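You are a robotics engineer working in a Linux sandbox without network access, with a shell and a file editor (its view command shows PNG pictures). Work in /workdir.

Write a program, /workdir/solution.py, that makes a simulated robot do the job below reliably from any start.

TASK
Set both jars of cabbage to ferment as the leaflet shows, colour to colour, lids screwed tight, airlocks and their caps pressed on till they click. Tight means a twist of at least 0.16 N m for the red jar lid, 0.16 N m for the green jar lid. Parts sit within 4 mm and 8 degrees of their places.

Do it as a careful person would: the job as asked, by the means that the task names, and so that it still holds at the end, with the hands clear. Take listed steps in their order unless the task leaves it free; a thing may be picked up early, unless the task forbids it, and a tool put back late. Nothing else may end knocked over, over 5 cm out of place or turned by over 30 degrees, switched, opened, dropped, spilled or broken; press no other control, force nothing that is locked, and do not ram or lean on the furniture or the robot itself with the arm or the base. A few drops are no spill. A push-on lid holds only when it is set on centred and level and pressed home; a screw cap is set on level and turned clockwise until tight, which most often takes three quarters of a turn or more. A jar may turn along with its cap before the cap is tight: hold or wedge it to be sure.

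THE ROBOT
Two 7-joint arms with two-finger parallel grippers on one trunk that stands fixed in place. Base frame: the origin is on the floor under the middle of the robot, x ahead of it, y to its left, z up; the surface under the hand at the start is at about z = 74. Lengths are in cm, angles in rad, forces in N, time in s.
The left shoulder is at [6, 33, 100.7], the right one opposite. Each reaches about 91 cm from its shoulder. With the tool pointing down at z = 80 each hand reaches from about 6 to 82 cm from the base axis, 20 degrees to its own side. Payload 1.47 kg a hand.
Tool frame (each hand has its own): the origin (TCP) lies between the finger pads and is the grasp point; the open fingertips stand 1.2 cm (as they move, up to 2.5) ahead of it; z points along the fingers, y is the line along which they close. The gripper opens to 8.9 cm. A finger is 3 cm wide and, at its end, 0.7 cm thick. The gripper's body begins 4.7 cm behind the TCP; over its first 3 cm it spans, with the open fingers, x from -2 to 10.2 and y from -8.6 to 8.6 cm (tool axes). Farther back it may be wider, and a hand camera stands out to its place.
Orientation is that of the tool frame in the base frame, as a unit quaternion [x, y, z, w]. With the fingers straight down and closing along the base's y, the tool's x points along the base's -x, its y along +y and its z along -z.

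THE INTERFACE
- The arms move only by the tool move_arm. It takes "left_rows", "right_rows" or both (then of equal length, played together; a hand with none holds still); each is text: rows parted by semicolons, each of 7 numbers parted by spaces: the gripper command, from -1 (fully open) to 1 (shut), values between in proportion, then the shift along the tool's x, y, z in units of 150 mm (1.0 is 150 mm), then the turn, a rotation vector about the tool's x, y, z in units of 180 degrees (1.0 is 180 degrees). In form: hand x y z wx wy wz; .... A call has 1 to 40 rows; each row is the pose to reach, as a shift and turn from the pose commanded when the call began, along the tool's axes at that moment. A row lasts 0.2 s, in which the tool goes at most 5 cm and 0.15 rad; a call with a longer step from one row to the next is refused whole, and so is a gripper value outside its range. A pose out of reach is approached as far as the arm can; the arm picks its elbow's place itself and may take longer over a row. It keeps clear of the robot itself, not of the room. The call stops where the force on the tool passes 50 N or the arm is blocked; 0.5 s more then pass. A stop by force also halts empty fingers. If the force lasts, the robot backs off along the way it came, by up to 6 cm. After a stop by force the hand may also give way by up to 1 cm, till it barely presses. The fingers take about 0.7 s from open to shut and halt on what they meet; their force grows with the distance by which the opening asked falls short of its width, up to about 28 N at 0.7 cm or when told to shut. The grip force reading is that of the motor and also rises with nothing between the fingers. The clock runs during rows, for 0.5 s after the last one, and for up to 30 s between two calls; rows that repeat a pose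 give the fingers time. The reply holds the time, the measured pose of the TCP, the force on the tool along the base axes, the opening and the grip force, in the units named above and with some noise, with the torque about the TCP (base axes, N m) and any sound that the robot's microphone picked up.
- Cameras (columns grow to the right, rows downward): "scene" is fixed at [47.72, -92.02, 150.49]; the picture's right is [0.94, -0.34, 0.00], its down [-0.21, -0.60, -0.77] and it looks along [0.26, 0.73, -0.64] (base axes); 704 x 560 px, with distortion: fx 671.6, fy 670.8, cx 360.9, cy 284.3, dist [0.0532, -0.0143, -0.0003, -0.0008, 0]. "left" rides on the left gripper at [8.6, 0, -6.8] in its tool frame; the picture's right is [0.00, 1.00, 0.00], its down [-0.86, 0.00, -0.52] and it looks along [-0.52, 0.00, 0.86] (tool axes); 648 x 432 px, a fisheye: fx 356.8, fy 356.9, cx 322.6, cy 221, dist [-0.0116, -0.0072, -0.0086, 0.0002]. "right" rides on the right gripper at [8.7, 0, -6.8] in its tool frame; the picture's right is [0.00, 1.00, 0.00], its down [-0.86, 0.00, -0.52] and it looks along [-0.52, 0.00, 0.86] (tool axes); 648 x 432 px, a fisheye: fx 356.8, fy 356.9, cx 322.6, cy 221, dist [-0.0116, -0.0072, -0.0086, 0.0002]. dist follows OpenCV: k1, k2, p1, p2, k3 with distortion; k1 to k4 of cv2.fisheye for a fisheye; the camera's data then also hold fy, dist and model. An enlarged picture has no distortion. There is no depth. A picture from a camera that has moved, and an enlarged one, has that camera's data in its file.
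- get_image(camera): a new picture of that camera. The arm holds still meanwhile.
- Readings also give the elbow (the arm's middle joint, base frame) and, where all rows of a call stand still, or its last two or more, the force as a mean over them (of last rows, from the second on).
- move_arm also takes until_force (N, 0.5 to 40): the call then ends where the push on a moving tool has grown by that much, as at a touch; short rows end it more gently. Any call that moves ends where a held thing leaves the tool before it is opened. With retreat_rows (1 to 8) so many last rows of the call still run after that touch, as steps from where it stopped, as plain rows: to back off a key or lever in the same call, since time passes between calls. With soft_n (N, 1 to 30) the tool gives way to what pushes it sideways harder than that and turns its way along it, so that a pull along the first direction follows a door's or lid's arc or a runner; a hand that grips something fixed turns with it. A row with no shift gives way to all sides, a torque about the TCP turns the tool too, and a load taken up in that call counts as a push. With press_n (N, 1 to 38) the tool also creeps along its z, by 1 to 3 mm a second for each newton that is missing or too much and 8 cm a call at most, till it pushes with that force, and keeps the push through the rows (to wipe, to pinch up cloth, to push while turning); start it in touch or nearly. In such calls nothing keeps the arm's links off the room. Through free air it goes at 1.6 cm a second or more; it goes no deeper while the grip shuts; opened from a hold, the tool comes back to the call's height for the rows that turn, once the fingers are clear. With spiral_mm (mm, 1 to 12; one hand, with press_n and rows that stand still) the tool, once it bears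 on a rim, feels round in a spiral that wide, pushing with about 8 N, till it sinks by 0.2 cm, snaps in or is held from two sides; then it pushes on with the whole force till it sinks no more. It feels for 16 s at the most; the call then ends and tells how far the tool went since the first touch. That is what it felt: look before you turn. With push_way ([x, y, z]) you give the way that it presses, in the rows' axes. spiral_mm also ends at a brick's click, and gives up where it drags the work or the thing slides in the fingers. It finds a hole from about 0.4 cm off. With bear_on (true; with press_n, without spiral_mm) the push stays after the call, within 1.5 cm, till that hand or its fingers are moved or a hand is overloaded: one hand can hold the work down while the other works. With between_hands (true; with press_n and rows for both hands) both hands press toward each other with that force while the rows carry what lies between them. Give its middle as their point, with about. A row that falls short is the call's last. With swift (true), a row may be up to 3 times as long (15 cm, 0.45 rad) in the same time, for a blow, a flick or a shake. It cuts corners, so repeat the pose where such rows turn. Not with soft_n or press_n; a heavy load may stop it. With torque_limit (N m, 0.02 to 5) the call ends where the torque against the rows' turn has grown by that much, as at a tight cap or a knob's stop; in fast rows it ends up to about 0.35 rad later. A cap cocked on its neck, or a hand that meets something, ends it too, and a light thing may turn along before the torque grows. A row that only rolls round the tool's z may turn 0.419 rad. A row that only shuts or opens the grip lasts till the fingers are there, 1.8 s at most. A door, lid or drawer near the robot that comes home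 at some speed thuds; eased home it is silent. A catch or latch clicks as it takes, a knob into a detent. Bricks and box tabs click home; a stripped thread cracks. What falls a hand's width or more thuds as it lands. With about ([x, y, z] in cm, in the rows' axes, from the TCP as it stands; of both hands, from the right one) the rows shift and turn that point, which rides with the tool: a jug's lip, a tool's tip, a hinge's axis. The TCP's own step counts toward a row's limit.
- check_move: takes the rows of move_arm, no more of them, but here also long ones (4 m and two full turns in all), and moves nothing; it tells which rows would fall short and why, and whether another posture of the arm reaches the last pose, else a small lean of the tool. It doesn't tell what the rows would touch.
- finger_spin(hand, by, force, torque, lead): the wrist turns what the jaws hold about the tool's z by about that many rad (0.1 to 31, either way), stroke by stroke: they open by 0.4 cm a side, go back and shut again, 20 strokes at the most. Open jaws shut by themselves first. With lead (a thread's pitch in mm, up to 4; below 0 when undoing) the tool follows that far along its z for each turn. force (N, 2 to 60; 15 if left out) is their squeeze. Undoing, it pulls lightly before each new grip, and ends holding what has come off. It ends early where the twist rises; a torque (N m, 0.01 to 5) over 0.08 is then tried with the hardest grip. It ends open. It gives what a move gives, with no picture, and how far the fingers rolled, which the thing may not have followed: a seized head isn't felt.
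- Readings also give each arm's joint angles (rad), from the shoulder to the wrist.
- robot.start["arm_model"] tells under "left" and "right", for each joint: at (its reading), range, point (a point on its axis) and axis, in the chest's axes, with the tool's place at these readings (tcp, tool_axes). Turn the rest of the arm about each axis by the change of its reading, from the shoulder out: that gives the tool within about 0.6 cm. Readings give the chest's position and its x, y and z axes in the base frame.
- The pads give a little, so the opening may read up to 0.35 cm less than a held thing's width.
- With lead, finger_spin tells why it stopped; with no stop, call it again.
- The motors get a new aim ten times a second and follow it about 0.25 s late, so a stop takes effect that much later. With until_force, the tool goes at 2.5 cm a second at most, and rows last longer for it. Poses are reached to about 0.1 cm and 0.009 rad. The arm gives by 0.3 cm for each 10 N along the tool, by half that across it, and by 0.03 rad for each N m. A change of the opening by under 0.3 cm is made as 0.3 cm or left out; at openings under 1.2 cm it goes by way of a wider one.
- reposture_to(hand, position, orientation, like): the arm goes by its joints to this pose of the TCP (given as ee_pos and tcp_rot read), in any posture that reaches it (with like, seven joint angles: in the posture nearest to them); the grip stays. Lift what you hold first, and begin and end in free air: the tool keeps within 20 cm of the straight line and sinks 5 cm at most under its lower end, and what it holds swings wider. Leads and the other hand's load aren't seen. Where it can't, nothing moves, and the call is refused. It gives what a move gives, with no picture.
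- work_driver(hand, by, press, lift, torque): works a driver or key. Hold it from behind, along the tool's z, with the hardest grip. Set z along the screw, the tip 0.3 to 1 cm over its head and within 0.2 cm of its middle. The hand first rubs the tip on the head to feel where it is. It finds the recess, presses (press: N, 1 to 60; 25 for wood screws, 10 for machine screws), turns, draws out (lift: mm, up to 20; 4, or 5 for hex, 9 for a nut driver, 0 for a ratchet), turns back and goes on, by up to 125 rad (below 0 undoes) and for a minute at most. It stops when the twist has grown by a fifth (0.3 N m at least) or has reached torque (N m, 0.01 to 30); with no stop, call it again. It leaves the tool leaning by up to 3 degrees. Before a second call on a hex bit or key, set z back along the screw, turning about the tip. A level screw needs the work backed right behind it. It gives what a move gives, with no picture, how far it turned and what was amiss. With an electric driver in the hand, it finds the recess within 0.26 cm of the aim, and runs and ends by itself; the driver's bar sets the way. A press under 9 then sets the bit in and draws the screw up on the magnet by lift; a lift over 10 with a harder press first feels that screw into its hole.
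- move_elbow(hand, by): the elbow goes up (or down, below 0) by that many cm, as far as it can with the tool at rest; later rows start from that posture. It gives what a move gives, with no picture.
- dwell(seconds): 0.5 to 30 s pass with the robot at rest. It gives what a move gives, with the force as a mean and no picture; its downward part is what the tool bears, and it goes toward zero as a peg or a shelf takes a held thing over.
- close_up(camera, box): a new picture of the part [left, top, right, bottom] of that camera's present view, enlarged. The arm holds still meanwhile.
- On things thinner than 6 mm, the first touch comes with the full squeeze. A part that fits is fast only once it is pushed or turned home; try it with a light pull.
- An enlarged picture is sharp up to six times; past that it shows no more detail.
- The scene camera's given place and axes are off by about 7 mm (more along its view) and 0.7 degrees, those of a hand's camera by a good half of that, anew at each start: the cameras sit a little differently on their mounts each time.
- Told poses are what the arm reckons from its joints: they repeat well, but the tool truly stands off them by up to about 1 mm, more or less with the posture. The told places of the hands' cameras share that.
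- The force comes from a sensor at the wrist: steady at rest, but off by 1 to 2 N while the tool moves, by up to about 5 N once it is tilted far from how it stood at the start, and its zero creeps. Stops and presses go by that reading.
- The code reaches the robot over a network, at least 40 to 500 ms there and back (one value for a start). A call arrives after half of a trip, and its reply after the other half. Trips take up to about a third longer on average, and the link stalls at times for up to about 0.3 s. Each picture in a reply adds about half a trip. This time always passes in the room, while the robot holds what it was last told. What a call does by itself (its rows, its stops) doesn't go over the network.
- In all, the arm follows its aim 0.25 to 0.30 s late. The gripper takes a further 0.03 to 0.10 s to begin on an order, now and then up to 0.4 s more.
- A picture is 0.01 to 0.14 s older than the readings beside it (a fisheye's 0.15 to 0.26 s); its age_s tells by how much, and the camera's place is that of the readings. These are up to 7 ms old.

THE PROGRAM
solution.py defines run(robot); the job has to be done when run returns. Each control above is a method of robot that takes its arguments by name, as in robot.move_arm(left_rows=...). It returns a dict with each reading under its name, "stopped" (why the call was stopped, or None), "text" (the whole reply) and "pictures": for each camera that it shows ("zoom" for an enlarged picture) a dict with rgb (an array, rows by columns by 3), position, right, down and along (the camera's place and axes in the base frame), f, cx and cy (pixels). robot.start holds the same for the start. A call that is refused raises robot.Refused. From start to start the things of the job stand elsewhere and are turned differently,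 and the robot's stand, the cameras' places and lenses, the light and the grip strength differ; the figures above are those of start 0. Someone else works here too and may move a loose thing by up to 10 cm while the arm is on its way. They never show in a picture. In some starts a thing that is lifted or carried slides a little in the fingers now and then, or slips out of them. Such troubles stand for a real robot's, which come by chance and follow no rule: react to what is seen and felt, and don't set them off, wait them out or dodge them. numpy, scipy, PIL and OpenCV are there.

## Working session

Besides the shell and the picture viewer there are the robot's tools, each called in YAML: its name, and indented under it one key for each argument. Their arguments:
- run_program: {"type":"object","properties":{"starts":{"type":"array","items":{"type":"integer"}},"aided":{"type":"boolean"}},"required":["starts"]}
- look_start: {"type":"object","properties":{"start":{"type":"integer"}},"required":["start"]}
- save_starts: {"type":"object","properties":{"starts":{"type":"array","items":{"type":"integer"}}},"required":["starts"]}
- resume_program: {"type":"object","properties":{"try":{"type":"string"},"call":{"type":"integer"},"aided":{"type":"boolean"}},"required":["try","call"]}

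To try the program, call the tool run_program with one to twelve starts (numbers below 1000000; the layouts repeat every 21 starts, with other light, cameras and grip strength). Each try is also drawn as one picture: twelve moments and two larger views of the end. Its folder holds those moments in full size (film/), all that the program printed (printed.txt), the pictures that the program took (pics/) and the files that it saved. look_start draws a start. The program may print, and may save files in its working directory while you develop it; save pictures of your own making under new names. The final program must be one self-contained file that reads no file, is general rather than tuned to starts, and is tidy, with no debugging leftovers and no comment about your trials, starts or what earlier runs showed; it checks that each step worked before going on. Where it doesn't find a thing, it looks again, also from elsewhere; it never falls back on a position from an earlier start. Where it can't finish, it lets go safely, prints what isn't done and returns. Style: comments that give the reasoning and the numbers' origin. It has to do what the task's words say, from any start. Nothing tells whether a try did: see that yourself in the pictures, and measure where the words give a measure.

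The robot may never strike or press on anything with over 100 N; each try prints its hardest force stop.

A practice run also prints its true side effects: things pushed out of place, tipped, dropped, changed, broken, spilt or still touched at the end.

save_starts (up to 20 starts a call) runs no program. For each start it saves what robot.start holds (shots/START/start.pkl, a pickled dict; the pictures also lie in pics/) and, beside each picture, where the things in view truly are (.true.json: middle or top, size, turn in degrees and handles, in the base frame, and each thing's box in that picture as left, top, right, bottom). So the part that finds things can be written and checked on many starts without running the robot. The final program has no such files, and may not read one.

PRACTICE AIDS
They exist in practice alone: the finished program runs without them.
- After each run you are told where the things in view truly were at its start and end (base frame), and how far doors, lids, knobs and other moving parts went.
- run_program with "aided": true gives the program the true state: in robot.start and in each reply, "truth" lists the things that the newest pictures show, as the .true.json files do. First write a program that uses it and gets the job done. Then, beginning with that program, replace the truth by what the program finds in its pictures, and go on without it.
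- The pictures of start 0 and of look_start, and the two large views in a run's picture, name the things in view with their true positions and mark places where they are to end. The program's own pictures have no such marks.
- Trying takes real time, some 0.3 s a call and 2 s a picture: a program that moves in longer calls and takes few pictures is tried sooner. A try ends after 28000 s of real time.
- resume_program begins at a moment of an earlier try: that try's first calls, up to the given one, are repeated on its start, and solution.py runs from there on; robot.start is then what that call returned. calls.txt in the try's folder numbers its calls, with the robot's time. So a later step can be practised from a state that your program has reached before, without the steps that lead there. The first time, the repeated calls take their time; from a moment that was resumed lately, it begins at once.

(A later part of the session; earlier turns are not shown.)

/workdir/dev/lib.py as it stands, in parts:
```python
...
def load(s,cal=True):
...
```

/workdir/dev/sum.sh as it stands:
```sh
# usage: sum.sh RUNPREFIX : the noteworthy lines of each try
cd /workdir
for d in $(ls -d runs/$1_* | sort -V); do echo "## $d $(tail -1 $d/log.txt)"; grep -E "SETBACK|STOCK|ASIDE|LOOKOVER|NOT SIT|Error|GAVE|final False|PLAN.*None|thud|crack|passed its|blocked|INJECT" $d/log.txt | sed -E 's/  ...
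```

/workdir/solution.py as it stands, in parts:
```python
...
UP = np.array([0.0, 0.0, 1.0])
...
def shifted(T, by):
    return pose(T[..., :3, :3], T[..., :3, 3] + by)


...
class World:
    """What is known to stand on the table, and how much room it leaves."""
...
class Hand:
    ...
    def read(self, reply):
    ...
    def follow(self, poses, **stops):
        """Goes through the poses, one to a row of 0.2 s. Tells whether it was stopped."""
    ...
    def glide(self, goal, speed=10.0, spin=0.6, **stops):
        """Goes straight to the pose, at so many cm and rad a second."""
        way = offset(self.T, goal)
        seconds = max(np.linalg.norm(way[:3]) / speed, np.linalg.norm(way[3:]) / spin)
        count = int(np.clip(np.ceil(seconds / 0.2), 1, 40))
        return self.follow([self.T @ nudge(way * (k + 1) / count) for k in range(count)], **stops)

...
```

run_program:
  starts: [27,29,34,37,41,42,43,44,45,46,47,49]
  aided: true

```text
start 27: the program ran to its end; ended at 1031 s after 421 calls; force stops 0; side effects: none; picture: runs/018_start27/film.png
truly, at the start (base frame, cm): jar stand middle [63.5, 1.0, 75.6], turned -90.0 degrees; red cabbage jar middle [51.4, 35.0, 82.4], turned -173.0 degrees; glass weight middle [53.2, -6.5, 75.5], turned 30.0 degrees; airlock float middle [63.2, 30.5, 77.5], turned -83.0 degrees; white cabbage jar middle [75.1, 2.4, 80.8], turned -121.0 degrees; glass weight middle [57.2, -39.2, 77.1], turned 6.0 degrees; airlock float middle [62.8, -27.8, 77.5], turned -90.0 degrees; red jar lid middle [50.1, -39.1, 76.9], turned 88.0 degrees; red airlock middle [79.6, 42.8, 75.6], turned 74.0 degrees; red airlock cap middle [49.5, -26.6, 76.3], turned 61.0 degrees; green jar lid middle [51.2,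 4.2, 75.3], turned -53.0 degrees; green airlock middle [76.9, -49.3, 75.6], turned -39.0 degrees; green airlock cap middle [61.5, 44.1, 75.7], turned -161.0 degrees; fermenting set right board middle [61.8, -27.8, 74.8], turned -90.0 degrees; fermenting set left board middle [62.2, 30.4, 74.8], turned -83.0 degrees
truly, at the end (base frame, cm): jar stand middle [63.5, 1.1, 75.6], turned -92.0 degrees; red cabbage jar middle [63.6, 7.2, 82.0], turned 88.0 degrees; glass weight middle [63.6, 7.2, 87.0], turned 14.0 degrees; white cabbage jar middle [63.2, -5.2, 82.0], turned -93.0 degrees; glass weight middle [63.4, -5.2, 87.0], turned 28.0 degrees; red jar lid middle [63.6, 7.2, 88.8], turned 76.0 degrees; red airlock middle [63.6, 7.2, 92.6], turned 47.0 degrees; red airlock cap middle [63.6, 7.2, 95.8], turned 113.0 degrees; green jar lid middle [63.2, -5.2, 88.8], turned -84.0 degrees; green airlock middle [63.2, -5.2, 92.6], turned -77.0 degrees; green airlock cap middle [63.2, -5.2, 95.8], turned 108.0 degrees
Setback: the weight has moved.
Both jars are set up.

start 29: the program ran to its end; ended at 744 s after 401 calls; force stops 0; side effects: none; picture: runs/018_start29/film.png
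truly, at the start (base frame, cm): jar stand middle [65.6, -2.1, 75.6], turned -95.0 degrees; red cabbage jar middle [68.4, 41.7, 82.4], turned 15.0 degrees; glass weight middle [48.5, 16.2, 76.5], turned -51.0 degrees; airlock float middle [64.1, 29.4, 77.5], turned -94.0 degrees; white cabbage jar middle [74.8, -25.3, 82.4], turned -171.0 degrees; glass weight middle [52.4, -16.9, 75.5], turned -98.0 degrees; airlock float middle [62.9, -36.2, 77.5], turned -92.0 degrees; red jar lid middle [48.3, -39.4, 76.9], turned -19.0 degrees; red airlock middle [46.2, 34.2, 75.6], turned -173.0 degrees; red airlock cap middle [45.0, -18.5, 74.7], turned 1.0 degrees; green jar lid middle [51.1, 3.4, 75.3], turned 102.0 degrees; green airlock middle [61.1, -55.3, 75.6], turned 175.0 degrees; green airlock cap middle [59.4, 37.9, 76.3], turned 70.0 degrees; fermenting set left board middle [63.1, 29.5, 74.8], turned -94.0 degrees; fermenting set right board middle [61.9, -36.2, 74.8], turned -92.0 degrees
truly, at the end (base frame, cm): jar stand middle [65.5, -2.1, 75.6], turned -95.0 degrees; red cabbage jar middle [66.1, 4.0, 82.0], turned -97.0 degrees; glass weight middle [66.0, 3.9, 87.0], turned -22.0 degrees; white cabbage jar middle [65.0, -8.2, 82.0], turned -96.0 degrees; glass weight middle [64.9, -8.3, 87.0], turned -141.0 degrees; red jar lid middle [66.1, 4.0, 88.8], turned -54.0 degrees; green jar lid middle [65.0, -8.2, 88.8], turned 84.0 degrees; green airlock middle [65.0, -8.2, 92.6], turned 57.0 degrees; green airlock cap middle [65.0, -8.2, 95.8], turned 69.0 degrees
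Both jars are set up.

start 34: the program ran to its end; ended at 773 s after 383 calls; force stops 0; side effects: none; picture: runs/018_start34/film.png
truly, at the start (base frame, cm): jar stand middle [67.5, -16.0, 75.6], turned -86.0 degrees; red cabbage jar middle [60.7, 38.0, 77.0], turned 101.0 degrees; glass weight middle [56.5, 16.6, 77.1], turned 87.0 degrees; airlock float middle [64.5, 15.5, 77.5], turned -90.0 degrees; white cabbage jar middle [60.0, -52.1, 82.4], turned -101.0 degrees; glass weight middle [51.6, -54.5, 77.1], turned 94.0 degrees; airlock float middle [64.5, -43.5, 77.5], turned -90.0 degrees; red jar lid middle [49.1, -35.0, 76.9], turned -7.0 degrees; red airlock middle [73.0, 35.5, 75.6], turned 101.0 degrees; red airlock cap middle [72.6, -54.0, 76.3], turned 29.0 degrees; green jar lid middle [80.0, 19.4, 76.3], turned 144.0 degrees; green airlock middle [45.1, -44.8, 75.6], turned 126.0 degrees; green airlock cap middle [49.7, -10.4, 74.7], turned -169.0 degrees; fermenting set right board middle [63.5, -43.5, 74.8], turned -90.0 degrees; fermenting set left board middle [63.5, 15.5, 74.8], turned -90.0 degrees; folded green t-shirt middle [59.1, -81.9, 79.2], turned -90.0 degrees
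truly, at the end (base frame, cm): jar stand middle [67.2, -15.9, 75.6], turned -89.0 degrees; red cabbage jar middle [67.0, -9.7, 82.0], turned -89.0 degrees; glass weight middle [66.9, -9.8, 87.0], turned 40.0 degrees; airlock float middle [67.0, -9.6, 93.1], turned -105.0 degrees; white cabbage jar middle [67.2, -22.1, 82.0], turned -90.0 degrees; glass weight middle [67.4, -22.0, 87.0], turned 166.0 degrees; red jar lid middle [67.0, -9.7, 88.8], turned 58.0 degrees; red airlock middle [67.0, -9.7, 92.6], turned 81.0 degrees; red airlock cap middle [67.0, -9.7, 95.8], turned 39.0 degrees; green jar lid middle [67.2, -22.1, 88.8], turned 132.0 degrees; green airlock middle [67.2, -22.1, 92.6], turned -60.0 degrees; green airlock cap middle [67.2, -22.1, 95.8], turned -122.0 degrees
Both jars are set up.

start 37: the program ran to its end; ended at 893 s after 501 calls; force stops 0; side effects: none; picture: runs/018_start37/film.png
truly, at the start (base frame, cm): jar stand middle [65.5, -0.5, 75.6], turned -92.0 degrees; red cabbage jar middle [50.1, 42.7, 82.4], turned 91.0 degrees; glass weight middle [73.1, 30.0, 77.1], turned 80.0 degrees; airlock float middle [62.0, 30.2, 77.5], turned -92.0 degrees; white cabbage jar middle [62.8, -52.3, 78.1], turned 7.0 degrees; glass weight middle [69.0, -18.6, 77.1], turned -6.0 degrees; airlock float middle [64.8, -29.4, 77.5], turned -87.0 degrees; red jar lid middle [49.6, 2.0, 75.3], turned 107.0 degrees; red airlock middle [80.3, 42.1, 75.6], turned -97.0 degrees; red airlock cap middle [49.5, -42.4, 75.7], turned -9.0 degrees; green jar lid middle [54.8, 24.2, 76.9], turned -21.0 degrees; green airlock middle [85.2, -25.0, 75.6], turned 95.0 degrees; green airlock cap middle [65.3, 44.4, 75.5], turned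 74.0 degrees; fermenting set right board middle [63.8, -29.5, 74.8], turned -87.0 degrees; fermenting set left board middle [61.0, 30.2, 74.8], turned -92.0 degrees
truly, at the end (base frame, cm): jar stand middle [65.5, -0.5, 75.6], turned -93.0 degrees; red cabbage jar middle [65.8, 5.7, 82.0], turned 87.0 degrees; glass weight middle [65.2, -6.9, 87.0], turned -18.0 degrees; white cabbage jar middle [65.1, -6.8, 82.0], turned 88.0 degrees; glass weight middle [65.8, 5.6, 87.0], turned 26.0 degrees; red jar lid middle [65.8, 5.7, 88.8], turned 114.0 degrees; red airlock middle [65.8, 5.7, 92.6], turned 6.0 degrees; red airlock cap middle [65.8, 5.7, 95.8], turned 129.0 degrees; green jar lid middle [65.1, -6.8, 88.8], turned 23.0 degrees; green airlock middle [65.1, -6.8, 92.6], turned -159.0 degrees; green airlock cap middle [65.1, -6.8, 95.8], turned -34.0 degrees
Setback: the weight slipped out of the fingers.
Setback: the weight has moved.
Setback: the red airlock did not click.
Both jars are set up.

start 41: the program ran to its end; ended at 712 s after 371 calls; force stops 0; side effects: none; picture: runs/018_start41/film.png
truly, at the start (base frame, cm): jar stand middle [60.7, -3.0, 75.6], turned -95.0 degrees; red cabbage jar middle [47.0, 7.3, 80.8], turned -107.0 degrees; glass weight middle [70.7, 18.5, 77.1], turned -48.0 degrees; airlock float middle [63.0, 28.5, 77.5], turned -89.0 degrees; white cabbage jar middle [70.9, -32.1, 82.4], turned 73.0 degrees; glass weight middle [63.1, -44.4, 77.1], turned 173.0 degrees; airlock float middle [64.2, -32.5, 77.5], turned -92.0 degrees; red jar lid middle [45.1, -36.8, 75.3], turned 146.0 degrees; red airlock middle [72.1, 1.1, 75.6], turned 118.0 degrees; red airlock cap middle [56.0,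 -31.2, 76.3], turned 49.0 degrees; green jar lid middle [47.5, 38.3, 76.9], turned 92.0 degrees; green airlock middle [66.3, -53.2, 75.6], turned -126.0 degrees; green airlock cap middle [59.2, 34.1, 76.3], turned -29.0 degrees; fermenting set left board middle [62.0, 28.5, 74.8], turned -89.0 degrees; fermenting set right board middle [63.2, -32.4, 74.8], turned -92.0 degrees
truly, at the end (base frame, cm): jar stand middle [60.4, -3.0, 75.6], turned -99.0 degrees; red cabbage jar middle [61.4, 3.2, 82.0], turned -99.0 degrees; glass weight middle [61.3, 3.3, 87.0], turned -54.0 degrees; white cabbage jar middle [59.4, -9.2, 82.0], turned 79.0 degrees; glass weight middle [59.5, -9.2, 87.0], turned -161.0 degrees; red jar lid middle [61.4, 3.2, 88.8], turned 174.0 degrees; red airlock middle [61.4, 3.2, 92.6], turned -116.0 degrees; red airlock cap middle [61.4, 3.2, 95.8], turned 170.0 degrees; green jar lid middle [59.4, -9.2, 88.8], turned 58.0 degrees; green airlock middle [59.4, -9.2, 92.6], turned -67.0 degrees; green airlock cap middle [59.4, -9.2, 95.8], turned -105.0 degrees
Both jars are set up.

start 42: the program ran to its end; ended at 1120 s after 680 calls; force stops 2, the hardest at 64 N; side effects: kraut green cap is still touched; picture: runs/018_start42/film.png
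truly, at the start (base frame, cm): jar stand middle [63.5, -9.0, 75.6], turned -90.0 degrees; red cabbage jar middle [52.3, 14.6, 82.4], turned -35.0 degrees; glass weight middle [48.2, 0.1, 75.5], turned 88.0 degrees; airlock float middle [65.0, 22.8, 77.5], turned -90.0 degrees; white cabbage jar middle [54.3, -44.6, 82.4], turned 178.0 degrees; glass weight middle [62.4, -33.8, 77.1], turned 91.0 degrees; airlock float middle [64.5, -38.5, 77.5], turned -90.0 degrees; red jar lid middle [74.5, -9.8, 75.3], turned -156.0 degrees; red airlock middle [45.8, 28.9, 75.6], turned 105.0 degrees; red airlock cap middle [71.7, -38.3, 76.3], turned -12.0 degrees; green jar lid middle [51.8, -19.2, 75.3], turned 50.0 degrees; green airlock middle [88.8, -54.3, 75.6], turned -128.0 degrees; green airlock cap middle [61.5, 29.0, 76.3], turned 1.0 degrees; fermenting set left board middle [64.0, 22.8, 74.8], turned -90.0 degrees; fermenting set right board middle [63.5, -38.5, 74.8], turned -90.0 degrees
truly, at the end (base frame, cm): jar stand middle [63.3, -9.0, 75.6], turned -92.0 degrees; red cabbage jar middle [63.5, -2.7, 82.0], turned -93.0 degrees; glass weight middle [63.5, -2.6, 87.0], turned 42.0 degrees; white cabbage jar middle [63.2, -15.2, 82.0], turned -92.0 degrees; glass weight middle [63.3, -15.2, 87.0], turned 115.0 degrees; airlock float middle [63.2, -15.2, 93.1], turned -56.0 degrees; red jar lid middle [63.5, -2.7, 88.8], turned -138.0 degrees; red airlock middle [63.5, -2.7, 92.6], turned 58.0 degrees; red airlock cap middle [63.5, -2.7, 95.8], turned 45.0 degrees; green jar lid middle [63.2, -15.2, 88.8], turned 86.0 degrees; green airlock middle [63.2, -15.2, 92.6], turned -25.0 degrees; green airlock cap middle [63.5, -15.4, 99.1], turned 60.0 degrees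; fermenting set right board middle [63.5, -38.5, 74.8], turned -90.0 degrees; fermenting set leaflet middle [94.4, -10.4, 87.3], turned -81.0 degrees
Setback: the green cap does not go onto its seat.
Setback: the green cap has slid too far in the fingers.
Setback: there is no place for the green cap.
Setback: there is no place for the green cap.
Setback: there is no place for the green cap.
Setback: the green cap does not go onto its seat.

start 43: the program ran to its end; ended at 820 s after 387 calls; force stops 0; side effects: none; picture: runs/018_start43/film.png
truly, at the start (base frame, cm): jar stand middle [64.2, -2.8, 75.6], turned -89.0 degrees; red cabbage jar middle [49.2, 27.7, 82.4], turned -114.0 degrees; glass weight middle [78.5, 40.5, 75.5], turned 64.0 degrees; airlock float middle [64.5, 25.5, 77.5], turned -90.0 degrees; white cabbage jar middle [49.9, -4.1, 80.8], turned 104.0 degrees; glass weight middle [53.4, -14.1, 75.5], turned -9.0 degrees; airlock float middle [64.5, -33.5, 77.5], turned -90.0 degrees; red jar lid middle [66.3, -50.5, 75.3], turned 110.0 degrees; red airlock middle [47.6, 4.9, 75.6], turned 129.0 degrees; red airlock cap middle [67.2, -28.3, 76.3], turned -60.0 degrees; green jar lid middle [74.6, 17.6, 76.9], turned -4.0 degrees; green airlock middle [73.9, -10.0, 75.6], turned -75.0 degrees; green airlock cap middle [62.1, 40.9, 74.7], turned -178.0 degrees; fermenting set right board middle [63.5, -33.5, 74.8], turned -90.0 degrees; fermenting set left board middle [63.5, 25.5, 74.8], turned -90.0 degrees
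truly, at the end (base frame, cm): jar stand middle [64.1, -2.8, 75.6], turned -91.0 degrees; red cabbage jar middle [64.2, 3.5, 82.0], turned -91.0 degrees; glass weight middle [64.1, -9.1, 87.0], turned -33.0 degrees; white cabbage jar middle [63.9, -9.0, 82.0], turned 88.0 degrees; glass weight middle [64.3, 3.4, 87.0], turned -1.0 degrees; red jar lid middle [64.2, 3.5, 88.8], turned -161.0 degrees; red airlock middle [64.2, 3.5, 92.6], turned 67.0 degrees; red airlock cap middle [64.2, 3.5, 95.8], turned -9.0 degrees; green jar lid middle [63.9, -9.0, 88.8], turned -30.0 degrees; green airlock middle [63.9, -9.0, 92.6], turned -67.0 degrees; green airlock cap middle [63.9, -9.0, 95.8], turned 91.0 degrees
Both jars are set up.

start 44: the program ran to its end; ended at 953 s after 490 calls; force stops 0; side effects: none; picture: runs/018_start44/film.png
truly, at the start (base frame, cm): jar stand middle [62.1, -3.9, 75.6], turned -93.0 degrees; red cabbage jar middle [49.2, 30.6, 82.4], turned 146.0 degrees; glass weight middle [77.1, -1.0, 75.5], turned 176.0 degrees; airlock float middle [64.1, 24.9, 77.5], turned -88.0 degrees; white cabbage jar middle [50.4, -14.5, 80.8], turned -15.0 degrees; glass weight middle [80.7, -46.0, 76.3], turned -46.0 degrees; airlock float middle [64.5, -33.5, 77.5], turned -90.0 degrees; red jar lid middle [46.9, 0.5, 75.3], turned 156.0 degrees; red airlock middle [74.3, 7.1, 75.6], turned 177.0 degrees; red airlock cap middle [56.0, -42.4, 76.3], turned 165.0 degrees; green jar lid middle [75.3, 28.8, 76.9], turned -107.0 degrees; green airlock middle [46.4, -39.1, 75.6], turned 95.0 degrees; green airlock cap middle [69.0, 42.0, 74.7], turned -142.0 degrees; fermenting set left board middle [63.1, 24.9, 74.8], turned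 -88.0 degrees; fermenting set right board middle [63.5, -33.5, 74.8], turned -90.0 degrees
truly, at the end (base frame, cm): jar stand middle [62.0, -3.9, 75.6], turned -94.0 degrees; red cabbage jar middle [62.5, 2.4, 82.0], turned 85.0 degrees; glass weight middle [62.5, 2.5, 87.0], turned 146.0 degrees; white cabbage jar middle [61.6, -10.1, 82.0], turned -96.0 degrees; glass weight middle [61.7, -10.2, 87.0], turned 160.0 degrees; red jar lid middle [62.5, 2.4, 88.8], turned 149.0 degrees; red airlock middle [62.5, 2.4, 92.6], turned 91.0 degrees; red airlock cap middle [62.5, 2.4, 95.8], turned -64.0 degrees; green jar lid middle [61.6, -10.1, 88.8], turned -70.0 degrees; green airlock middle [61.6, -10.1, 92.6], turned 128.0 degrees; green airlock cap middle [61.6, -10.1, 95.8], turned 147.0 degrees
Setback: the fingers did not get hold of the weight.
Setback: the left arm met something.
Both jars are set up.

start 45: the program ran to its end; ended at 916 s after 457 calls; force stops 0; side effects: none; picture: runs/018_start45/film.png
truly, at the start (base frame, cm): jar stand middle [68.5, 1.0, 75.6], turned -90.0 degrees; red cabbage jar middle [94.3, 33.2, 77.0], turned -80.0 degrees; glass weight middle [74.8, 22.4, 77.1], turned -56.0 degrees; airlock float middle [69.5, 30.5, 77.5], turned -90.0 degrees; white cabbage jar middle [79.9, 6.8, 80.8], turned 103.0 degrees; glass weight middle [57.3, -6.0, 75.5], turned 108.0 degrees; airlock float middle [67.4, -29.7, 77.5], turned -99.0 degrees; red jar lid middle [64.9, -17.5, 76.9], turned 71.0 degrees; red airlock middle [53.2, 7.9, 75.6], turned 149.0 degrees; red airlock cap middle [49.7, -32.6, 75.7], turned 69.0 degrees; green jar lid middle [70.2, 39.7, 76.9], turned 85.0 degrees; green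 airlock middle [80.3, -3.4, 75.6], turned -105.0 degrees; green airlock cap middle [55.0, 34.3, 76.3], turned 29.0 degrees; fermenting set right board middle [66.5, -29.5, 74.8], turned -99.0 degrees
truly, at the end (base frame, cm): jar stand middle [68.4, 1.1, 75.6], turned -92.0 degrees; red cabbage jar middle [68.6, 7.3, 82.0], turned -93.0 degrees; glass weight middle [68.6, 7.3, 87.0], turned -60.0 degrees; white cabbage jar middle [68.3, -5.1, 82.0], turned 87.0 degrees; glass weight middle [68.3, -5.0, 87.0], turned 71.0 degrees; red jar lid middle [68.6, 7.3, 88.8], turned 113.0 degrees; red airlock middle [68.6, 7.3, 92.6], turned 74.0 degrees; red airlock cap middle [68.6, 7.3, 95.8], turned -135.0 degrees; green jar lid middle [68.3, -5.1, 88.8], turned 83.0 degrees; green airlock middle [68.3, -5.1, 92.6], turned -65.0 degrees; green airlock cap middle [68.3, -5.1, 95.8], turned -73.0 degrees
Setback: there is no way to take the green airlock.
Both jars are set up.

start 46: the program ran to its end; ended at 807 s after 401 calls; force stops 0; side effects: none; picture: runs/018_start46/film.png
truly, at the start (base frame, cm): jar stand middle [64.9, -14.1, 75.6], turned -90.0 degrees; red cabbage jar middle [47.3, -0.8, 80.8], turned -81.0 degrees; glass weight middle [52.7, -12.6, 75.5], turned -21.0 degrees; airlock float middle [64.5, 15.5, 77.5], turned -90.0 degrees; white cabbage jar middle [88.4, -53.9, 77.0], turned -96.0 degrees; glass weight middle [59.8, -52.6, 77.1], turned -65.0 degrees; airlock float middle [64.1, -42.9, 77.5], turned -89.0 degrees; red jar lid middle [46.7, -33.0, 76.4], turned 54.0 degrees; red airlock middle [76.9, 38.3, 75.6], turned 144.0 degrees; red airlock cap middle [69.9, -53.3, 76.3], turned 84.0 degrees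; green jar lid middle [57.4, 3.9, 76.9], turned 159.0 degrees; green airlock middle [80.4, -62.3, 75.6], turned -3.0 degrees; green airlock cap middle [70.4, 25.0, 76.3], turned 12.0 degrees; fermenting set right board middle [63.1, -42.9, 74.8], turned -89.0 degrees; fermenting set left board middle [63.5, 15.5, 74.8], turned -90.0 degrees
truly, at the end (base frame, cm): jar stand middle [64.8, -14.1, 75.6], turned -92.0 degrees; red cabbage jar middle [65.0, -7.8, 82.0], turned -93.0 degrees; glass weight middle [64.9, -7.8, 87.0], turned -31.0 degrees; white cabbage jar middle [64.6, -20.3, 82.0], turned -93.0 degrees; glass weight middle [64.7, -20.3, 87.0], turned -4.0 degrees; red jar lid middle [65.0, -7.8, 88.8], turned -13.0 degrees; red airlock middle [65.0, -7.8, 92.6], turned 74.0 degrees; red airlock cap middle [65.0, -7.8, 95.8], turned 92.0 degrees; green jar lid middle [64.6, -20.3, 88.8], turned 137.0 degrees; green airlock middle [64.6, -20.3, 92.6], turned -88.0 degrees; green airlock cap middle [64.6, -20.3, 95.8], turned -57.0 degrees
Both jars are set up.

start 47: the program ran to its end; ended at 719 s after 364 calls; force stops 0; side effects: none; picture: runs/018_start47/film.png
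truly, at the start (base frame, cm): jar stand middle [64.3, -12.9, 75.6], turned -98.0 degrees; red cabbage jar middle [58.0, 9.3, 82.4], turned -151.0 degrees; glass weight middle [49.7, 6.0, 76.3], turned 0.0 degrees; airlock float middle [63.9, 19.6, 77.5], turned -94.0 degrees; white cabbage jar middle [49.1, -48.3, 82.4], turned -136.0 degrees; glass weight middle [44.8, -23.9, 75.5], turned -76.0 degrees; airlock float middle [61.0, -40.9, 77.5], turned -90.0 degrees; red jar lid middle [61.0, -47.3, 76.9], turned -103.0 degrees; red airlock middle [85.4, 30.3, 75.6], turned 76.0 degrees; red airlock cap middle [75.0, -53.8, 75.6], turned 115.0 degrees; green jar lid middle [48.4, -3.5, 75.3], turned -178.0 degrees; green airlock middle [67.1, -57.6, 75.6], turned -161.0 degrees; green airlock cap middle [56.4, 27.0, 76.3], turned -147.0 degrees; fermenting set right board middle [60.0, -40.9, 74.8], turned -90.0 degrees; fermenting set left board middle [62.9, 19.7, 74.8], turned -94.0 degrees
truly, at the end (base frame, cm): jar stand middle [64.3, -12.9, 75.6], turned -98.0 degrees; red cabbage jar middle [65.2, -6.7, 82.0], turned -98.0 degrees; glass weight middle [65.3, -6.6, 87.0], turned 69.0 degrees; white cabbage jar middle [63.5, -19.0, 82.0], turned -98.0 degrees; glass weight middle [63.4, -18.9, 87.0], turned -128.0 degrees; red jar lid middle [65.2, -6.6, 88.8], turned -43.0 degrees; red airlock middle [65.2, -6.6, 92.6], turned -11.0 degrees; red airlock cap middle [65.2, -6.6, 95.8], turned 155.0 degrees; green jar lid middle [63.5, -19.0, 88.8], turned 159.0 degrees; green airlock middle [63.5, -19.0, 92.6], turned -80.0 degrees; green airlock cap middle [63.5, -19.0, 95.8], turned 142.0 degrees
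Both jars are set up.

start 49: the program ran to its end; ended at 752 s after 389 calls; force stops 0; side effects: none; picture: runs/018_start49/film.png
truly, at the start (base frame, cm): jar stand middle [65.9, 6.1, 75.6], turned -86.0 degrees; red cabbage jar middle [82.1, 41.9, 80.8], turned 124.0 degrees; glass weight middle [71.4, 44.7, 77.1], turned 69.0 degrees; airlock float middle [64.5, 35.5, 77.5], turned -90.0 degrees; white cabbage jar middle [67.8, -16.0, 82.4], turned -45.0 degrees; glass weight middle [66.1, -33.1, 77.1], turned 137.0 degrees; airlock float middle [63.1, -27.3, 77.5], turned -88.0 degrees; red jar lid middle [48.1, -15.5, 76.4], turned 169.0 degrees; red airlock middle [43.3, 28.4, 75.6], turned 143.0 degrees; red airlock cap middle [68.8, -41.3, 75.6], turned -13.0 degrees; green jar lid middle [49.6, 14.5, 75.3], turned 144.0 degrees; green airlock middle [83.7, -34.3, 75.6], turned -88.0 degrees; green airlock cap middle [64.9, 47.8, 76.3], turned 104.0 degrees; fermenting set right board middle [62.1, -27.4, 74.8], turned -88.0 degrees; fermenting set left board middle [63.5, 35.5, 74.8], turned -90.0 degrees
truly, at the end (base frame, cm): jar stand middle [65.9, 6.1, 75.6], turned -87.0 degrees; red cabbage jar middle [65.6, 12.3, 82.0], turned 92.0 degrees; white cabbage jar middle [66.3, -0.1, 82.0], turned -89.0 degrees; glass weight middle [66.4, 0.0, 87.0], turned -178.0 degrees; red jar lid middle [65.6, 12.3, 88.8], turned -162.0 degrees; red airlock middle [65.6, 12.3, 92.6], turned 158.0 degrees; red airlock cap middle [65.6, 12.3, 95.8], turned 95.0 degrees; green jar lid middle [66.3, -0.1, 88.8], turned 123.0 degrees; green airlock middle [66.3, -0.1, 92.6], turned 99.0 degrees; green airlock cap middle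 [66.3, -0.1, 95.8], turned 61.0 degrees
Both jars are set up.
```

```bash
cd /workdir; cat > dev/seg.sh <<'E'
# usage: seg.sh RUN FROM TO [width] : log lines of those calls
awk -v a=$2 -v b=$3 '{n=substr($2,2)+0; if(n>=a&&n<=b)print}' /workdir/runs/$1/log.txt | sed -E 's/ stops so far=[0-9]+//; s/ hardest[^=]*=[^ ]* N//; s/ M -?[0-9.]+ -?[0-9.]+ -?[0-9.]+//; s/^[0-9]+ //; s/  \. //' | cut -c1-${4:-130}
E
bash dev/sum.sh 018 | grep -v "final False"; grep -n "STEP cap green" runs/018_start42/log.txt; grep -v '  \. ' runs/018_start42/log.txt | sed -n '/STEP float green/,$p' | cut -c1-140 | head -40
```

```text
## runs/018_start27 1030 c421 END cpu 60
274 c97 SETBACK the weight has moved
lid red:2 probes; cap green:2 probes
## runs/018_start29 744 c400 END cpu 53
## runs/018_start34 773 c381 END cpu 56
## runs/018_start37 894 c500 END cpu 65
217 c110   . r repo 68.60 -18.77 98.48 w 0.0 stopped= the held thing left the tool; the commanded pos heard=thud
219 c111 SETBACK the weight slipped out of the fingers
229 c119 SETBACK the weight has moved
592 c306 SETBACK the red airlock did not click
603 c314 NOT SITTING red airlock
## runs/018_start41 712 c371 END cpu 52
67 c31 ==== ASIDE red airlock
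## runs/018_start42 1120 c679 END cpu 63
70 c31 ==== ASIDE red lid
893 c517 SETBACK the green cap does not go onto its seat
905 c526 ==== LOOKOVER green
971 c562   . r move 63.57 -15.52 97.43 w 3.79 stopped= the force on the tool passed its limit at 59 N  stops so far=1, t
973 c564   . r move 63.55 -15.59 97.38 w 3.79 stopped= the force on the tool passed its limit at 64 N  stops so far=2, t
976 c566 SETBACK the green cap has slid too far in the fingers
977 c567 SETBACK there is no place for the green cap
979 c568 SETBACK there is no place for the green cap
980 c569 SETBACK there is no place for the green cap
1001 c583 NOT SITTING green cap
1016 c595 NOT SITTING green cap
1119 c678 SETBACK the green cap does not go onto its seat
1120 c679 SETBACK there is no place for the green cap
1120 c679 GAVE UP
cap red:9 probes; cap green:18 probes; cap green:18 probes
## runs/018_start43 820 c387 END cpu 55
airlock green:2 probes; 
## runs/018_start44 953 c488 END cpu 58
316 c161 SETBACK the fingers did not get hold of the weight
623 c290 SETBACK the left arm met something
airlock red:2 probes; 
## runs/018_start45 916 c456 END cpu 64
643 c292 PLAN green airlock None
643 c292 SETBACK there is no way to take the green airlock
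lid green:2 probes; 
## runs/018_start46 807 c398 END cpu 54
## runs/018_start47 719 c363 END cpu 47
## runs/018_start49 752 c388 END cpu 53
lid red:6 probes; 
397:771 c426 ==== STEP cap green
505:922 c540 ==== STEP cap green
541:986 c572 ==== STEP cap green
632 c325 ==== STEP float green
638 c330 locate float 0.86 d -0.0 -0.0 0.0 at 64.6 -38.4 77.5 t0 err 0.09 0.06 0.04 t0
638 c330 PLAN float right tilt 0 hold 0 w2.2 open 3.8 final True cost 0.1
642 c333 grasp float 0.86 n31 d -0.00 -0.02 0.04 r0.1 at 64.6 -38.5 77.6 t0 err 0.08 0.04 0.07 t0
656 c341 sight_base green airlock 0.65 n71 d -0.03 0.01 0.06 r0.1 at 63.3 -15.2 92.6 t0 err 0.06 0.02 -0.00 t0
656 c343 measure_hold float 0.90 n22 d 0.00 -0.15 0.12 r0.2 at 59.3 -21.2 100.8 t0 err 0.05 -0.03 0.10 t0
670 c349 sits dome 0.46 n26 d -0.12 -0.06 -0.17 r3.0 at 63.0 -15.3 94.7 t2
670 c349 ==== STEP cap red
677 c354 locate red cap 0.95 d -0.0 -0.0 0.0 at 71.8 -38.2 76.3 t0 err 0.10 0.07 0.02 t0
677 c354 PLAN red cap right tilt 15 hold 15 w3.8 open 5.4 final True cost 0.4
680 c357 grasp red cap 0.92 n35 d -0.11 0.01 0.02 r0.1 at 71.7 -38.2 76.3 t0 err -0.01 0.08 0.04 t0
693 c366 sight_base red airlock 0.73 n73 d 0.00 -0.03 0.09 r1.1 at 63.5 -2.7 92.6 t0 err 0.05 -0.02 0.03 t0
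693 c368 measure_hold red cap 0.95 n27 d 0.06 -0.12 0.06 r0.1 at 65.6 -8.8 97.6 t0 err 0.03 -0.03 0.08 t0
707 c376 sight_base red airlock 0.71 n69 d -0.00 0.01 0.10 r0.9 at 63.5 -2.7 92.6 t0 err 0.04 -0.01 0.04 t0
707 c378 measure_hold red cap 0.96 n26 d -0.04 0.04 -0.02 r0.2 at 67.6 -8.6 97.7 t1 err 0.01 -0.03 0.05 t0
747 c410 sight_base red airlock 0.64 n76 d 0.00 0.00 0.03 r0.3 at 63.5 -2.7 92.6 t0 err 0.05 -0.01 -0.03 t0
747 c412 measure_hold red cap 0.95 n27 d 0.06 -0.09 -0.01 r0.2 at 61.6 1.2 99.6 t0 err 0.03 0.02 0.02 t0
771 c426 sits red cap 0.83 n35 d 0.04 0.03 0.09 r1.4 at 63.6 -2.7 95.8 t0 err 0.08 0.02 0.01 t0
771 c426 ==== STEP cap green
778 c431 locate green cap 0.96 d -0.0 -0.0 -0.0 at 61.5 29.0 76.3 t0 err 0.01 -0.03 0.02 t0
778 c431 PLAN green cap left tilt 30 hold 30 w3.8 open 5.4 final True cost 0.4
783 c435 grasp green cap 0.97 n35 d 0.01 0.02 0.03 r0.0 at 61.5 29.0 76.4 t0 err 0.02 -0.01 0.05 t0
797 c443 sight_base green airlock 0.48 n65 d -0.09 -0.09 0.12 r4.1 at 63.2 -15.3 92.7 t0 err -0.03 -0.08 0.06 t0
797 c445 measure_hold green cap 0.78 n25 d 0.01 -0.01 0.05 r0.7 at 57.4 -19.2 97.6 t1 err 0.05 0.06 -0.01 t1
811 c453 sight_base green airlock 0.70 n72 d 0.08 0.15 0.02 r0.6 at 63.3 -15.1 92.6 t0 err 0.05 0.07 -0.04 t0
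811 c455 measure_hold green cap 0.75 n25 d 0.04 0.06 -0.04 r0.1 at 57.2 -17.2 97.6 t0 err 0.03 -0.00 0.08 t1
851 c483 sight_base green airlock 0.66 n68 d -0.05 -0.02 0.13 r4.8 at 63.2 -15.1 92.7 t0 err -0.00 0.05 0.07 t0
851 c485 measure_hold green cap 0.80 n25 d 0.02 0.00 0.04 r0.1 at 57.2 -15.2 97.7 t0 err 0.02 0.01 0.08 t0
893 c517 SETBACK the green cap does not go onto its seat
898 c522 measure_hold green cap 0.74 n26 d -0.07 -0.01 -0.24 r0.4 at 54.6 -31.5 79.1 t180 err 0.05 0.05 -0.16 t1
905 c526 ==== LOOKOVER green
918 c535 locate stand 0.50 d -0.2 0.0 0.0 at 63.4 -8.9 75.6 t0 err 0.08 0.08 -0.00 t0
922 c540 sits dome 0.51 n54 d 0.42 -0.10 0.06 r2.3 at 63.3 -15.2 95.0 t0
922 c540 ==== STEP cap green
928 c544 locate green cap 0.93 d 0.1 -0.1 0.2 at 54.8 -31.5 76.3 t180 err 0.15 0.02 0.02 t0
928 c544 PLAN green cap right tilt 75 hold -105 w3.8 open 5.4 final True cost 2.7
937 c548 grasp green cap 0.81 n35 d -0.11 0.01 -0.15 r0.1 at 54.6 -31.5 76.2 t180 err 0.04 0.03 -0.13 t0
944 c552 REFUSED reposture_to {'position': '61.03 -17.93 130.97', 'like': '-0.19 0.50 0.00 1.26 1.78 2.00 1.48'}
966 c558 sight_base green airlock 0.59 n44 d 0.40 -0.15 0.12 r9.8 at 63.2 -15.2 92.7 t0 err 0.04 -0.04 0.06 t0
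966 c560 measure_hold green cap 0.82 n25 d 0.05 -0.28 0.38 r3.0 at 66.8 -19.4 97.9 t3 err -0.01 -0.09 0.21 t180
```

```bash
cd /workdir; bash dev/seg.sh 018_start42 369 372;  bash dev/seg.sh 018_start42 379 390; echo ...; bash dev/seg.sh 018_start42 413 425; echo ...; bash dev/seg.sh 018_start42 446 449; bash dev/seg.sh 018_start42 456 516 | grep un=3; echo ...; bash dev/seg.sh 018_start42 560 572;  grep "sits.*\(airlock\|lid\)\|snap" runs/018_start42/log.txt | cut -c1-140
```

```text
c369 r move 63.22 -2.57 99.84 F 0.4 -0.5 -0.2 w 3.84
c370 r move 63.29 -2.68 99.53 F 0.4 -0.1 0.2 w 3.84
c371 r move 63.29 -2.64 98.99 F 0.1 -0.2 -0.1 w 3.84 un=3 stopped=FORCE
c372 r move 63.29 -2.65 99.53 F 0.4 -0.3 -0.2 w 3.84
c379 r move 63.25 -2.66 99.79 F 0.2 -0.2 -0.3 w 3.84
c380 r move 63.36 -2.70 99.55 F 0.5 -0.4 0.1 w 3.84
c381 r move 63.31 -2.63 99.08 F -0.1 -0.3 0.5 w 3.84 un=3 stopped=FORCE
c382 r move 63.27 -2.77 99.51 F 0.3 -0.5 -0.4 w 3.84
c383 r move 63.62 -2.65 99.43 F 0.2 -0.5 0.0 w 3.84
c384 r move 63.47 -2.68 99.50 F 0.4 -0.3 0.0 w 3.84
c385 r move 63.49 -2.64 99.16 F 0.2 -0.5 0.6 w 3.84 un=3 stopped=FORCE
c386 r move 63.48 -2.64 99.48 F 0.4 -0.5 -0.2 w 3.84
c387 r move 63.45 -2.48 99.48 F 0.3 -0.3 -0.1 w 3.84
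c388 r move 63.42 -2.51 99.13 F 0.1 -0.1 0.8 w 3.84 un=3 stopped=FORCE
c389 r move 63.43 -2.53 99.50 F 0.2 -0.3 0.0 w 3.84
c390 r move 63.16 -2.43 99.45 F 0.0 -0.3 -0.2 w 3.84
...
c413 r move 63.25 -2.65 99.95 F 0.0 0.0 0.2 w 3.84
c414 r move 63.31 -2.49 99.46 F 0.4 -0.4 0.0 w 3.84
c415 r move 63.26 -2.61 99.51 F 0.1 -0.4 -0.3 w 3.84
c416 r move 63.23 -2.63 98.20 F 0.4 -0.2 1.1 w 3.84 un=3 stopped=FORCE
c417 r move 63.28 -2.60 98.21 F 0.3 -0.4 1.0 w 3.84 un=14 stopped=FORCE
c418 r move 63.25 -2.61 98.18 F 0.1 -0.2 0.0 w 5.45
c419 r move 62.59 -2.70 100.79 F 0.2 -0.1 0.0 w 5.45
c420 r move 62.60 -2.74 100.76 F 0.1 -0.3 -0.1 w 2.44
c421 r repo 63.48 -2.75 99.93 F 0.3 -0.2 0.2 w 2.44
c422 r move 63.60 -2.64 98.96 F -0.6 1.0 2.5 w 2.0 un=28 stopped=FORCE heard=snap
c423 r move 63.55 -2.79 99.71 F 0.2 -0.3 0.1 w 2.37
c424 r move 63.55 -2.78 99.72 F 0.3 0.0 -0.2 w 4.48
c425 r move 63.55 -2.80 102.66 F 0.2 0.0 -0.1 w 4.48
...
c446 l move 63.02 -14.93 99.98 F 0.1 -1.2 0.9 w 3.84
c447 l move 63.03 -14.91 99.62 F 0.3 -1.0 0.6 w 3.84
c448 l move 63.10 -14.88 99.18 F 0.3 -0.7 1.3 w 3.84 un=3 stopped=FORCE
c449 l move 63.01 -14.96 99.54 F -0.1 -1.1 0.6 w 3.84
c459 l move 63.14 -14.86 99.13 F 0.0 -0.8 0.5 w 3.84 un=3 stopped=FORCE
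c462 l move 63.27 -14.86 99.27 F -0.2 -0.9 1.4 w 3.84 un=3 stopped=FORCE
c465 l move 63.20 -14.69 99.29 F -0.2 -0.9 1.5 w 3.84 un=3 stopped=FORCE
c469 l move 63.09 -14.60 99.29 F 0.1 -0.6 1.6 w 3.84 un=3 stopped=FORCE
c472 l move 62.94 -14.84 99.28 F 0.3 -1.1 1.4 w 3.84 un=3 stopped=FORCE
c475 l move 63.04 -15.10 99.29 F -0.1 -1.2 1.4 w 3.84 un=3 stopped=FORCE
c478 l move 63.19 -14.98 99.27 F 0.2 -1.0 1.3 w 3.84 un=3 stopped=FORCE
c489 l move 63.03 -14.89 99.21 F 0.4 -0.4 0.9 w 3.84 un=3 stopped=FORCE
c492 l move 63.39 -14.90 99.26 F 0.2 -1.4 1.4 w 3.84 un=3 stopped=FORCE
c496 l move 63.27 -14.59 99.30 F 0.1 -0.9 1.9 w 3.84 un=3 stopped=FORCE
c499 l move 63.01 -14.45 99.31 F 0.1 -0.9 2.0 w 3.84 un=3 stopped=FORCE
c502 l move 62.75 -14.61 99.29 F 0.0 -0.7 1.5 w 3.84 un=3 stopped=FORCE
c506 l move 62.58 -14.89 99.29 F 0.2 -0.5 1.5 w 3.84 un=3 stopped=FORCE
c509 l move 62.76 -15.12 99.29 F -0.1 -0.8 2.1 w 3.84 un=3 stopped=FORCE
c512 l move 63.05 -15.22 99.29 F 0.4 -1.0 1.7 w 3.84 un=3 stopped=FORCE
c516 l move 63.33 -15.20 99.28 F -0.2 -1.1 1.8 w 3.84 un=3 stopped=FORCE
...
c560 measure_hold green cap 0.82 n25 d 0.05 -0.28 0.38 r3.0 at 66.8 -19.4 97.9 t3 err -0.01 -0.09 0.21 t180
c561 r move 63.52 -15.59 97.34 F 1.6 -3.2 26.2 w 3.79
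c562 r move 63.57 -15.52 97.43 F 1.1 -0.8 3.4 w 3.79 stopped= the force on the tool passed its limit at 59 N , the hardest at 59 N
c563 r move 63.50 -15.44 97.32 F 1.2 -2.6 36.0 w 3.79, the hardest at 59 N
c564 r move 63.55 -15.59 97.38 F 1.0 -0.6 2.8 w 3.79 stopped= the force on the tool passed its limit at 64 N , the hardest at 64 N
c565 r move 63.53 -15.55 97.41 F 1.0 -0.5 0.7 w 3.79 un=3 stopped=FORCE, the hardest at 64 N
c566 r move 63.57 -15.47 97.30 F 0.6 -3.3 33.4 w 3.79, the hardest at 64 N
c566 SETBACK the green cap has slid too far in the fingers
c567 r move 63.58 -15.52 97.36 F 0.9 -1.0 5.4 w 3.79 un=8, the hardest at 64 N
c567 SETBACK there is no place for the green cap
c568 r move 63.52 -15.52 99.06 F 0.7 -0.1 -0.1 w 3.79 un=8, the hardest at 64 N
c568 SETBACK there is no place for the green cap
c569 r move 63.51 -15.45 101.09 F 0.7 0.1 -0.2 w 3.79 un=8, the hardest at 64 N
c569 SETBACK there is no place for the green cap
c570 r move 63.55 -15.56 95.60 F 0.9 -0.5 0.1 w 3.79 un=4 stopped=FORCE, the hardest at 64 N
c571 r move 63.55 -15.56 95.59 F 0.5 -0.2 0.0 w 5.4, the hardest at 64 N
c572 r move 65.28 -19.53 94.03 F 0.7 0.1 0.5 w 5.4, the hardest at 64 N
c572 ==== STEP cap green
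367 c172 sits red lid 0.91 n68 d 0.03 -0.07 0.01 r4.6 at 63.5 -2.7 88.8 t0 err 0.00 0.02 0.03 t0
432 c199 sits green lid 0.91 n68 d -0.06 0.08 0.05 r2.9 at 63.2 -15.1 88.9 t0 err -0.00 0.08 0.07 t0
500 c239   . l move 63.95 -1.37 94.50 F 0.0 -1.8 0.8 M 0.03 0.10 -0.05 w 3.12 un=22 stopped=FORCE heard=snap
502 c242 sits red airlock 0.75 n33 d -0.02 -0.03 0.09 r0.5 at 63.6 -2.6 92.6 t0 err 0.06 0.09 0.03 t0
584 c292   . r move 63.34 -15.29 98.62 F 0.6 0.0 0.5 M 0.01 0.08 0.01 w 2.44 un=28 stopped=FORCE heard=snap
588 c296 sits green airlock 0.71 n36 d -0.04 0.07 0.02 r0.5 at 63.3 -15.2 92.6 t0 err 0.09 0.00 -0.04 t0
768 c422   . r move 63.60 -2.64 98.96 F -0.6 1.0 2.5 M 0.01 0.09 -0.02 w 2.0 un=28 stopped=FORCE heard=snap
```

```bash
cd /workdir; cat > dev/exp4.py <<'E'
import pickle
def run(robot):
    st=pickle.load(open('/workdir/runs/018_start42/states.pkl','rb'))['start']
    class R:
        start=st;Refused=robot.Refused
        def __getattr__(s,k):
            def f(**kw):
                r=getattr(robot,k)(**kw);print(r['left_ee_pos'],r['left_contact_force'],r['left_width'],kw.get('until_force'),(r['stopped'] or '')[25:50],r.get('heard'),[(t['centre'],t['tilt']) for t in r.get('truth',[]) if t['name']=='green airlock cap'] if kw.get('until_force') else '');return r
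            return f
    h=Hand(R(),'left',World(),None);h.read(robot.start);h.asked=0;T=h.T.copy()
    for dx,dy in ((0.06,0),(0.0,0.2),(-0.2,-0.1)):
        A=shifted(T,(dx,dy,0));print('== circle',dx,dy)
        h.glide(A,4);h.glide(shifted(A,-UP*2),.5,until_force=3)
        for r in (.12,.22,.32):
            z=h.T[2,3]-A[2,3]-.35
            h.follow([shifted(A,(r*np.cos(a),r*np.sin(a),z)) for a in np.arange(13)*np.pi/6]+[shifted(A,UP*z)])
            h.glide(shifted(h.T,-UP*1.5),.5,until_force=3)
            if h.T[2,3]<98.7: break
        h.glide(shifted(A,UP*.3),4);h.glide(shifted(A,UP*.3),4)
    print('== firm');h.glide(T,4);h.glide(shifted(T,-UP*2.5),.5,until_force=3);h.glide(shifted(T,-UP*2.5),.5,until_force=8)
E
cat src/*.py dev/exp4.py > solution.py; sed -n '446,449p' runs/018_start42/calls.txt
```

```text
446 801.7 s move_arm
447 802.7 s move_arm
448 804.9 s move_arm
449 805.8 s move_arm
```

resume_program:
  try: "018_start42"
  call: 447
  aided: true

```text
start 42: the program ran to its end; ended at 853 s after 25 calls; force stops 0; side effects: kraut green cap is still touched; picture: runs/019_start42/film.png
truly, at the start (base frame, cm): jar stand middle [63.5, -9.0, 75.6], turned -90.0 degrees; red cabbage jar middle [52.3, 14.6, 82.4], turned -35.0 degrees; glass weight middle [48.2, 0.1, 75.5], turned 88.0 degrees; airlock float middle [65.0, 22.8, 77.5], turned -90.0 degrees; white cabbage jar middle [54.3, -44.6, 82.4], turned 178.0 degrees; glass weight middle [62.4, -33.8, 77.1], turned 91.0 degrees; airlock float middle [64.5, -38.5, 77.5], turned -90.0 degrees; red jar lid middle [74.5, -9.8, 75.3], turned -156.0 degrees; red airlock middle [45.8, 28.9, 75.6], turned 105.0 degrees; red airlock cap middle [71.7, -38.3, 76.3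], turned -12.0 degrees; green jar lid middle [51.8, -19.2, 75.3], turned 50.0 degrees; green airlock middle [88.8, -54.3, 75.6], turned -128.0 degrees; green airlock cap middle [61.5, 29.0, 76.3], turned 1.0 degrees; fermenting set left board middle [64.0, 22.8, 74.8], turned -90.0 degrees; fermenting set right board middle [63.5, -38.5, 74.8], turned -90.0 degrees
truly, at the end (base frame, cm): jar stand middle [63.3, -9.0, 75.6], turned -92.0 degrees; red cabbage jar middle [63.5, -2.7, 82.0], turned -93.0 degrees; glass weight middle [63.5, -2.6, 87.0], turned 42.0 degrees; airlock float middle [63.5, -2.7, 93.1], turned -115.0 degrees; white cabbage jar middle [63.2, -15.2, 82.1], turned -92.0 degrees; glass weight middle [63.3, -15.3, 87.1], turned 117.0 degrees; airlock float middle [63.2, -15.2, 93.1], turned -63.0 degrees; red jar lid middle [63.5, -2.7, 88.8], turned -138.0 degrees; red airlock middle [63.5, -2.7, 92.6], turned 58.0 degrees; red airlock cap middle [63.5, -2.7, 95.8], turned 45.0 degrees; green jar lid middle [63.2, -15.3, 88.8], turned 86.0 degrees; green airlock middle [63.2, -15.3, 92.6], turned -24.0 degrees; green airlock cap middle [63.2, -15.3, 95.9], turned -9.0 degrees; fermenting set right board middle [63.5, -38.5, 74.8], turned -90.0 degrees; fermenting set leaflet middle [94.4, -10.4, 87.3], turned -81.0 degrees; fermenting set left board middle [64.0, 22.8, 74.8], turned -90.0 degrees
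== circle 0.06 0
[63.15, -14.95, 99.56] [0.6, -1.2, 1.0] 3.84 None  None 
[63.14, -14.89, 99.11] [0.1, -0.8, 0.6] 3.84 3 nd): the force on the too None [([63.2, -15.2, 96.7], 1)]
[63.1, -14.9, 98.93] [0.7, -0.2, 0.4] 3.84 None  None 
[63.1, -14.88, 98.33] [0.6, -0.3, 1.5] 3.84 3 nd): the force on the too None [([63.2, -15.3, 95.9], 1)]
[63.02, -14.99, 99.82] [-0.2, -1.3, 0.7] 3.84 None  None 
[63.12, -14.9, 99.98] [0.6, -0.9, 0.8] 3.84 None  None 
== circle 0.0 0.2
[63.02, -14.75, 99.62] [0.3, -1.0, 0.4] 3.84 None  None 
[63.06, -14.81, 98.35] [0.7, -1.1, 2.0] 3.84 3 and): the force on the to None [([63.1, -15.2, 95.9], 1)]
[63.03, -14.68, 98.32] [1.2, -1.9, 4.1] 3.84 None  None 
[62.95, -14.68, 98.35] [0.9, -1.6, 1.8] 3.84 3 nd): the force on the too None [([63.0, -15.1, 95.9], 1)]
[62.98, -14.68, 99.77] [0.0, -0.8, 0.2] 3.84 None  None 
[63.08, -14.72, 100.04] [0.0, -0.8, 0.6] 3.84 None  None 
== circle -0.2 -0.1
[62.84, -15.09, 99.59] [0.1, -0.7, 0.0] 3.84 None  None 
[62.84, -15.04, 99.32] [0.1, -0.8, 1.5] 3.84 3 nd): the force on the too None [([62.9, -15.4, 96.9], 1)]
[62.88, -15.05, 99.3] [-0.5, -0.3, 4.7] 3.84 None  None 
[62.86, -15.05, 99.31] [0.3, -1.0, 1.3] 3.84 3 nd): the force on the too None [([62.9, -15.4, 96.9], 1)]
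[62.89, -15.03, 99.31] [0.4, -1.1, 4.8] 3.84 None  None 
[62.88, -15.04, 99.32] [-0.1, -1.0, 1.9] 3.84 3 nd): the force on the too None [([62.9, -15.4, 96.9], 1)]
[62.89, -15.05, 99.31] [1.3, -1.1, 5.1] 3.84 None  None 
[62.91, -15.06, 99.29] [0.0, -1.0, 1.8] 3.84 3 nd): the force on the too None [([63.0, -15.4, 96.9], 1)]
[62.69, -15.06, 99.82] [0.2, -0.5, 0.8] 3.84 None  None 
[62.83, -14.99, 99.95] [0.3, -0.8, 0.5] 3.84 None  None 
== firm
[63.09, -14.96, 99.67] [0.6, -0.7, 1.2] 3.84 None  None 
[63.08, -14.87, 99.17] [0.4, -0.7, 0.5] 3.84 3 nd): the force on the too None [([63.2, -15.2, 96.7], 1)]
[63.07, -14.95, 98.34] [0.5, 0.3, 1.9] 3.84 8 and): the force on the to None [([63.1, -15.3, 95.9], 1)]
```

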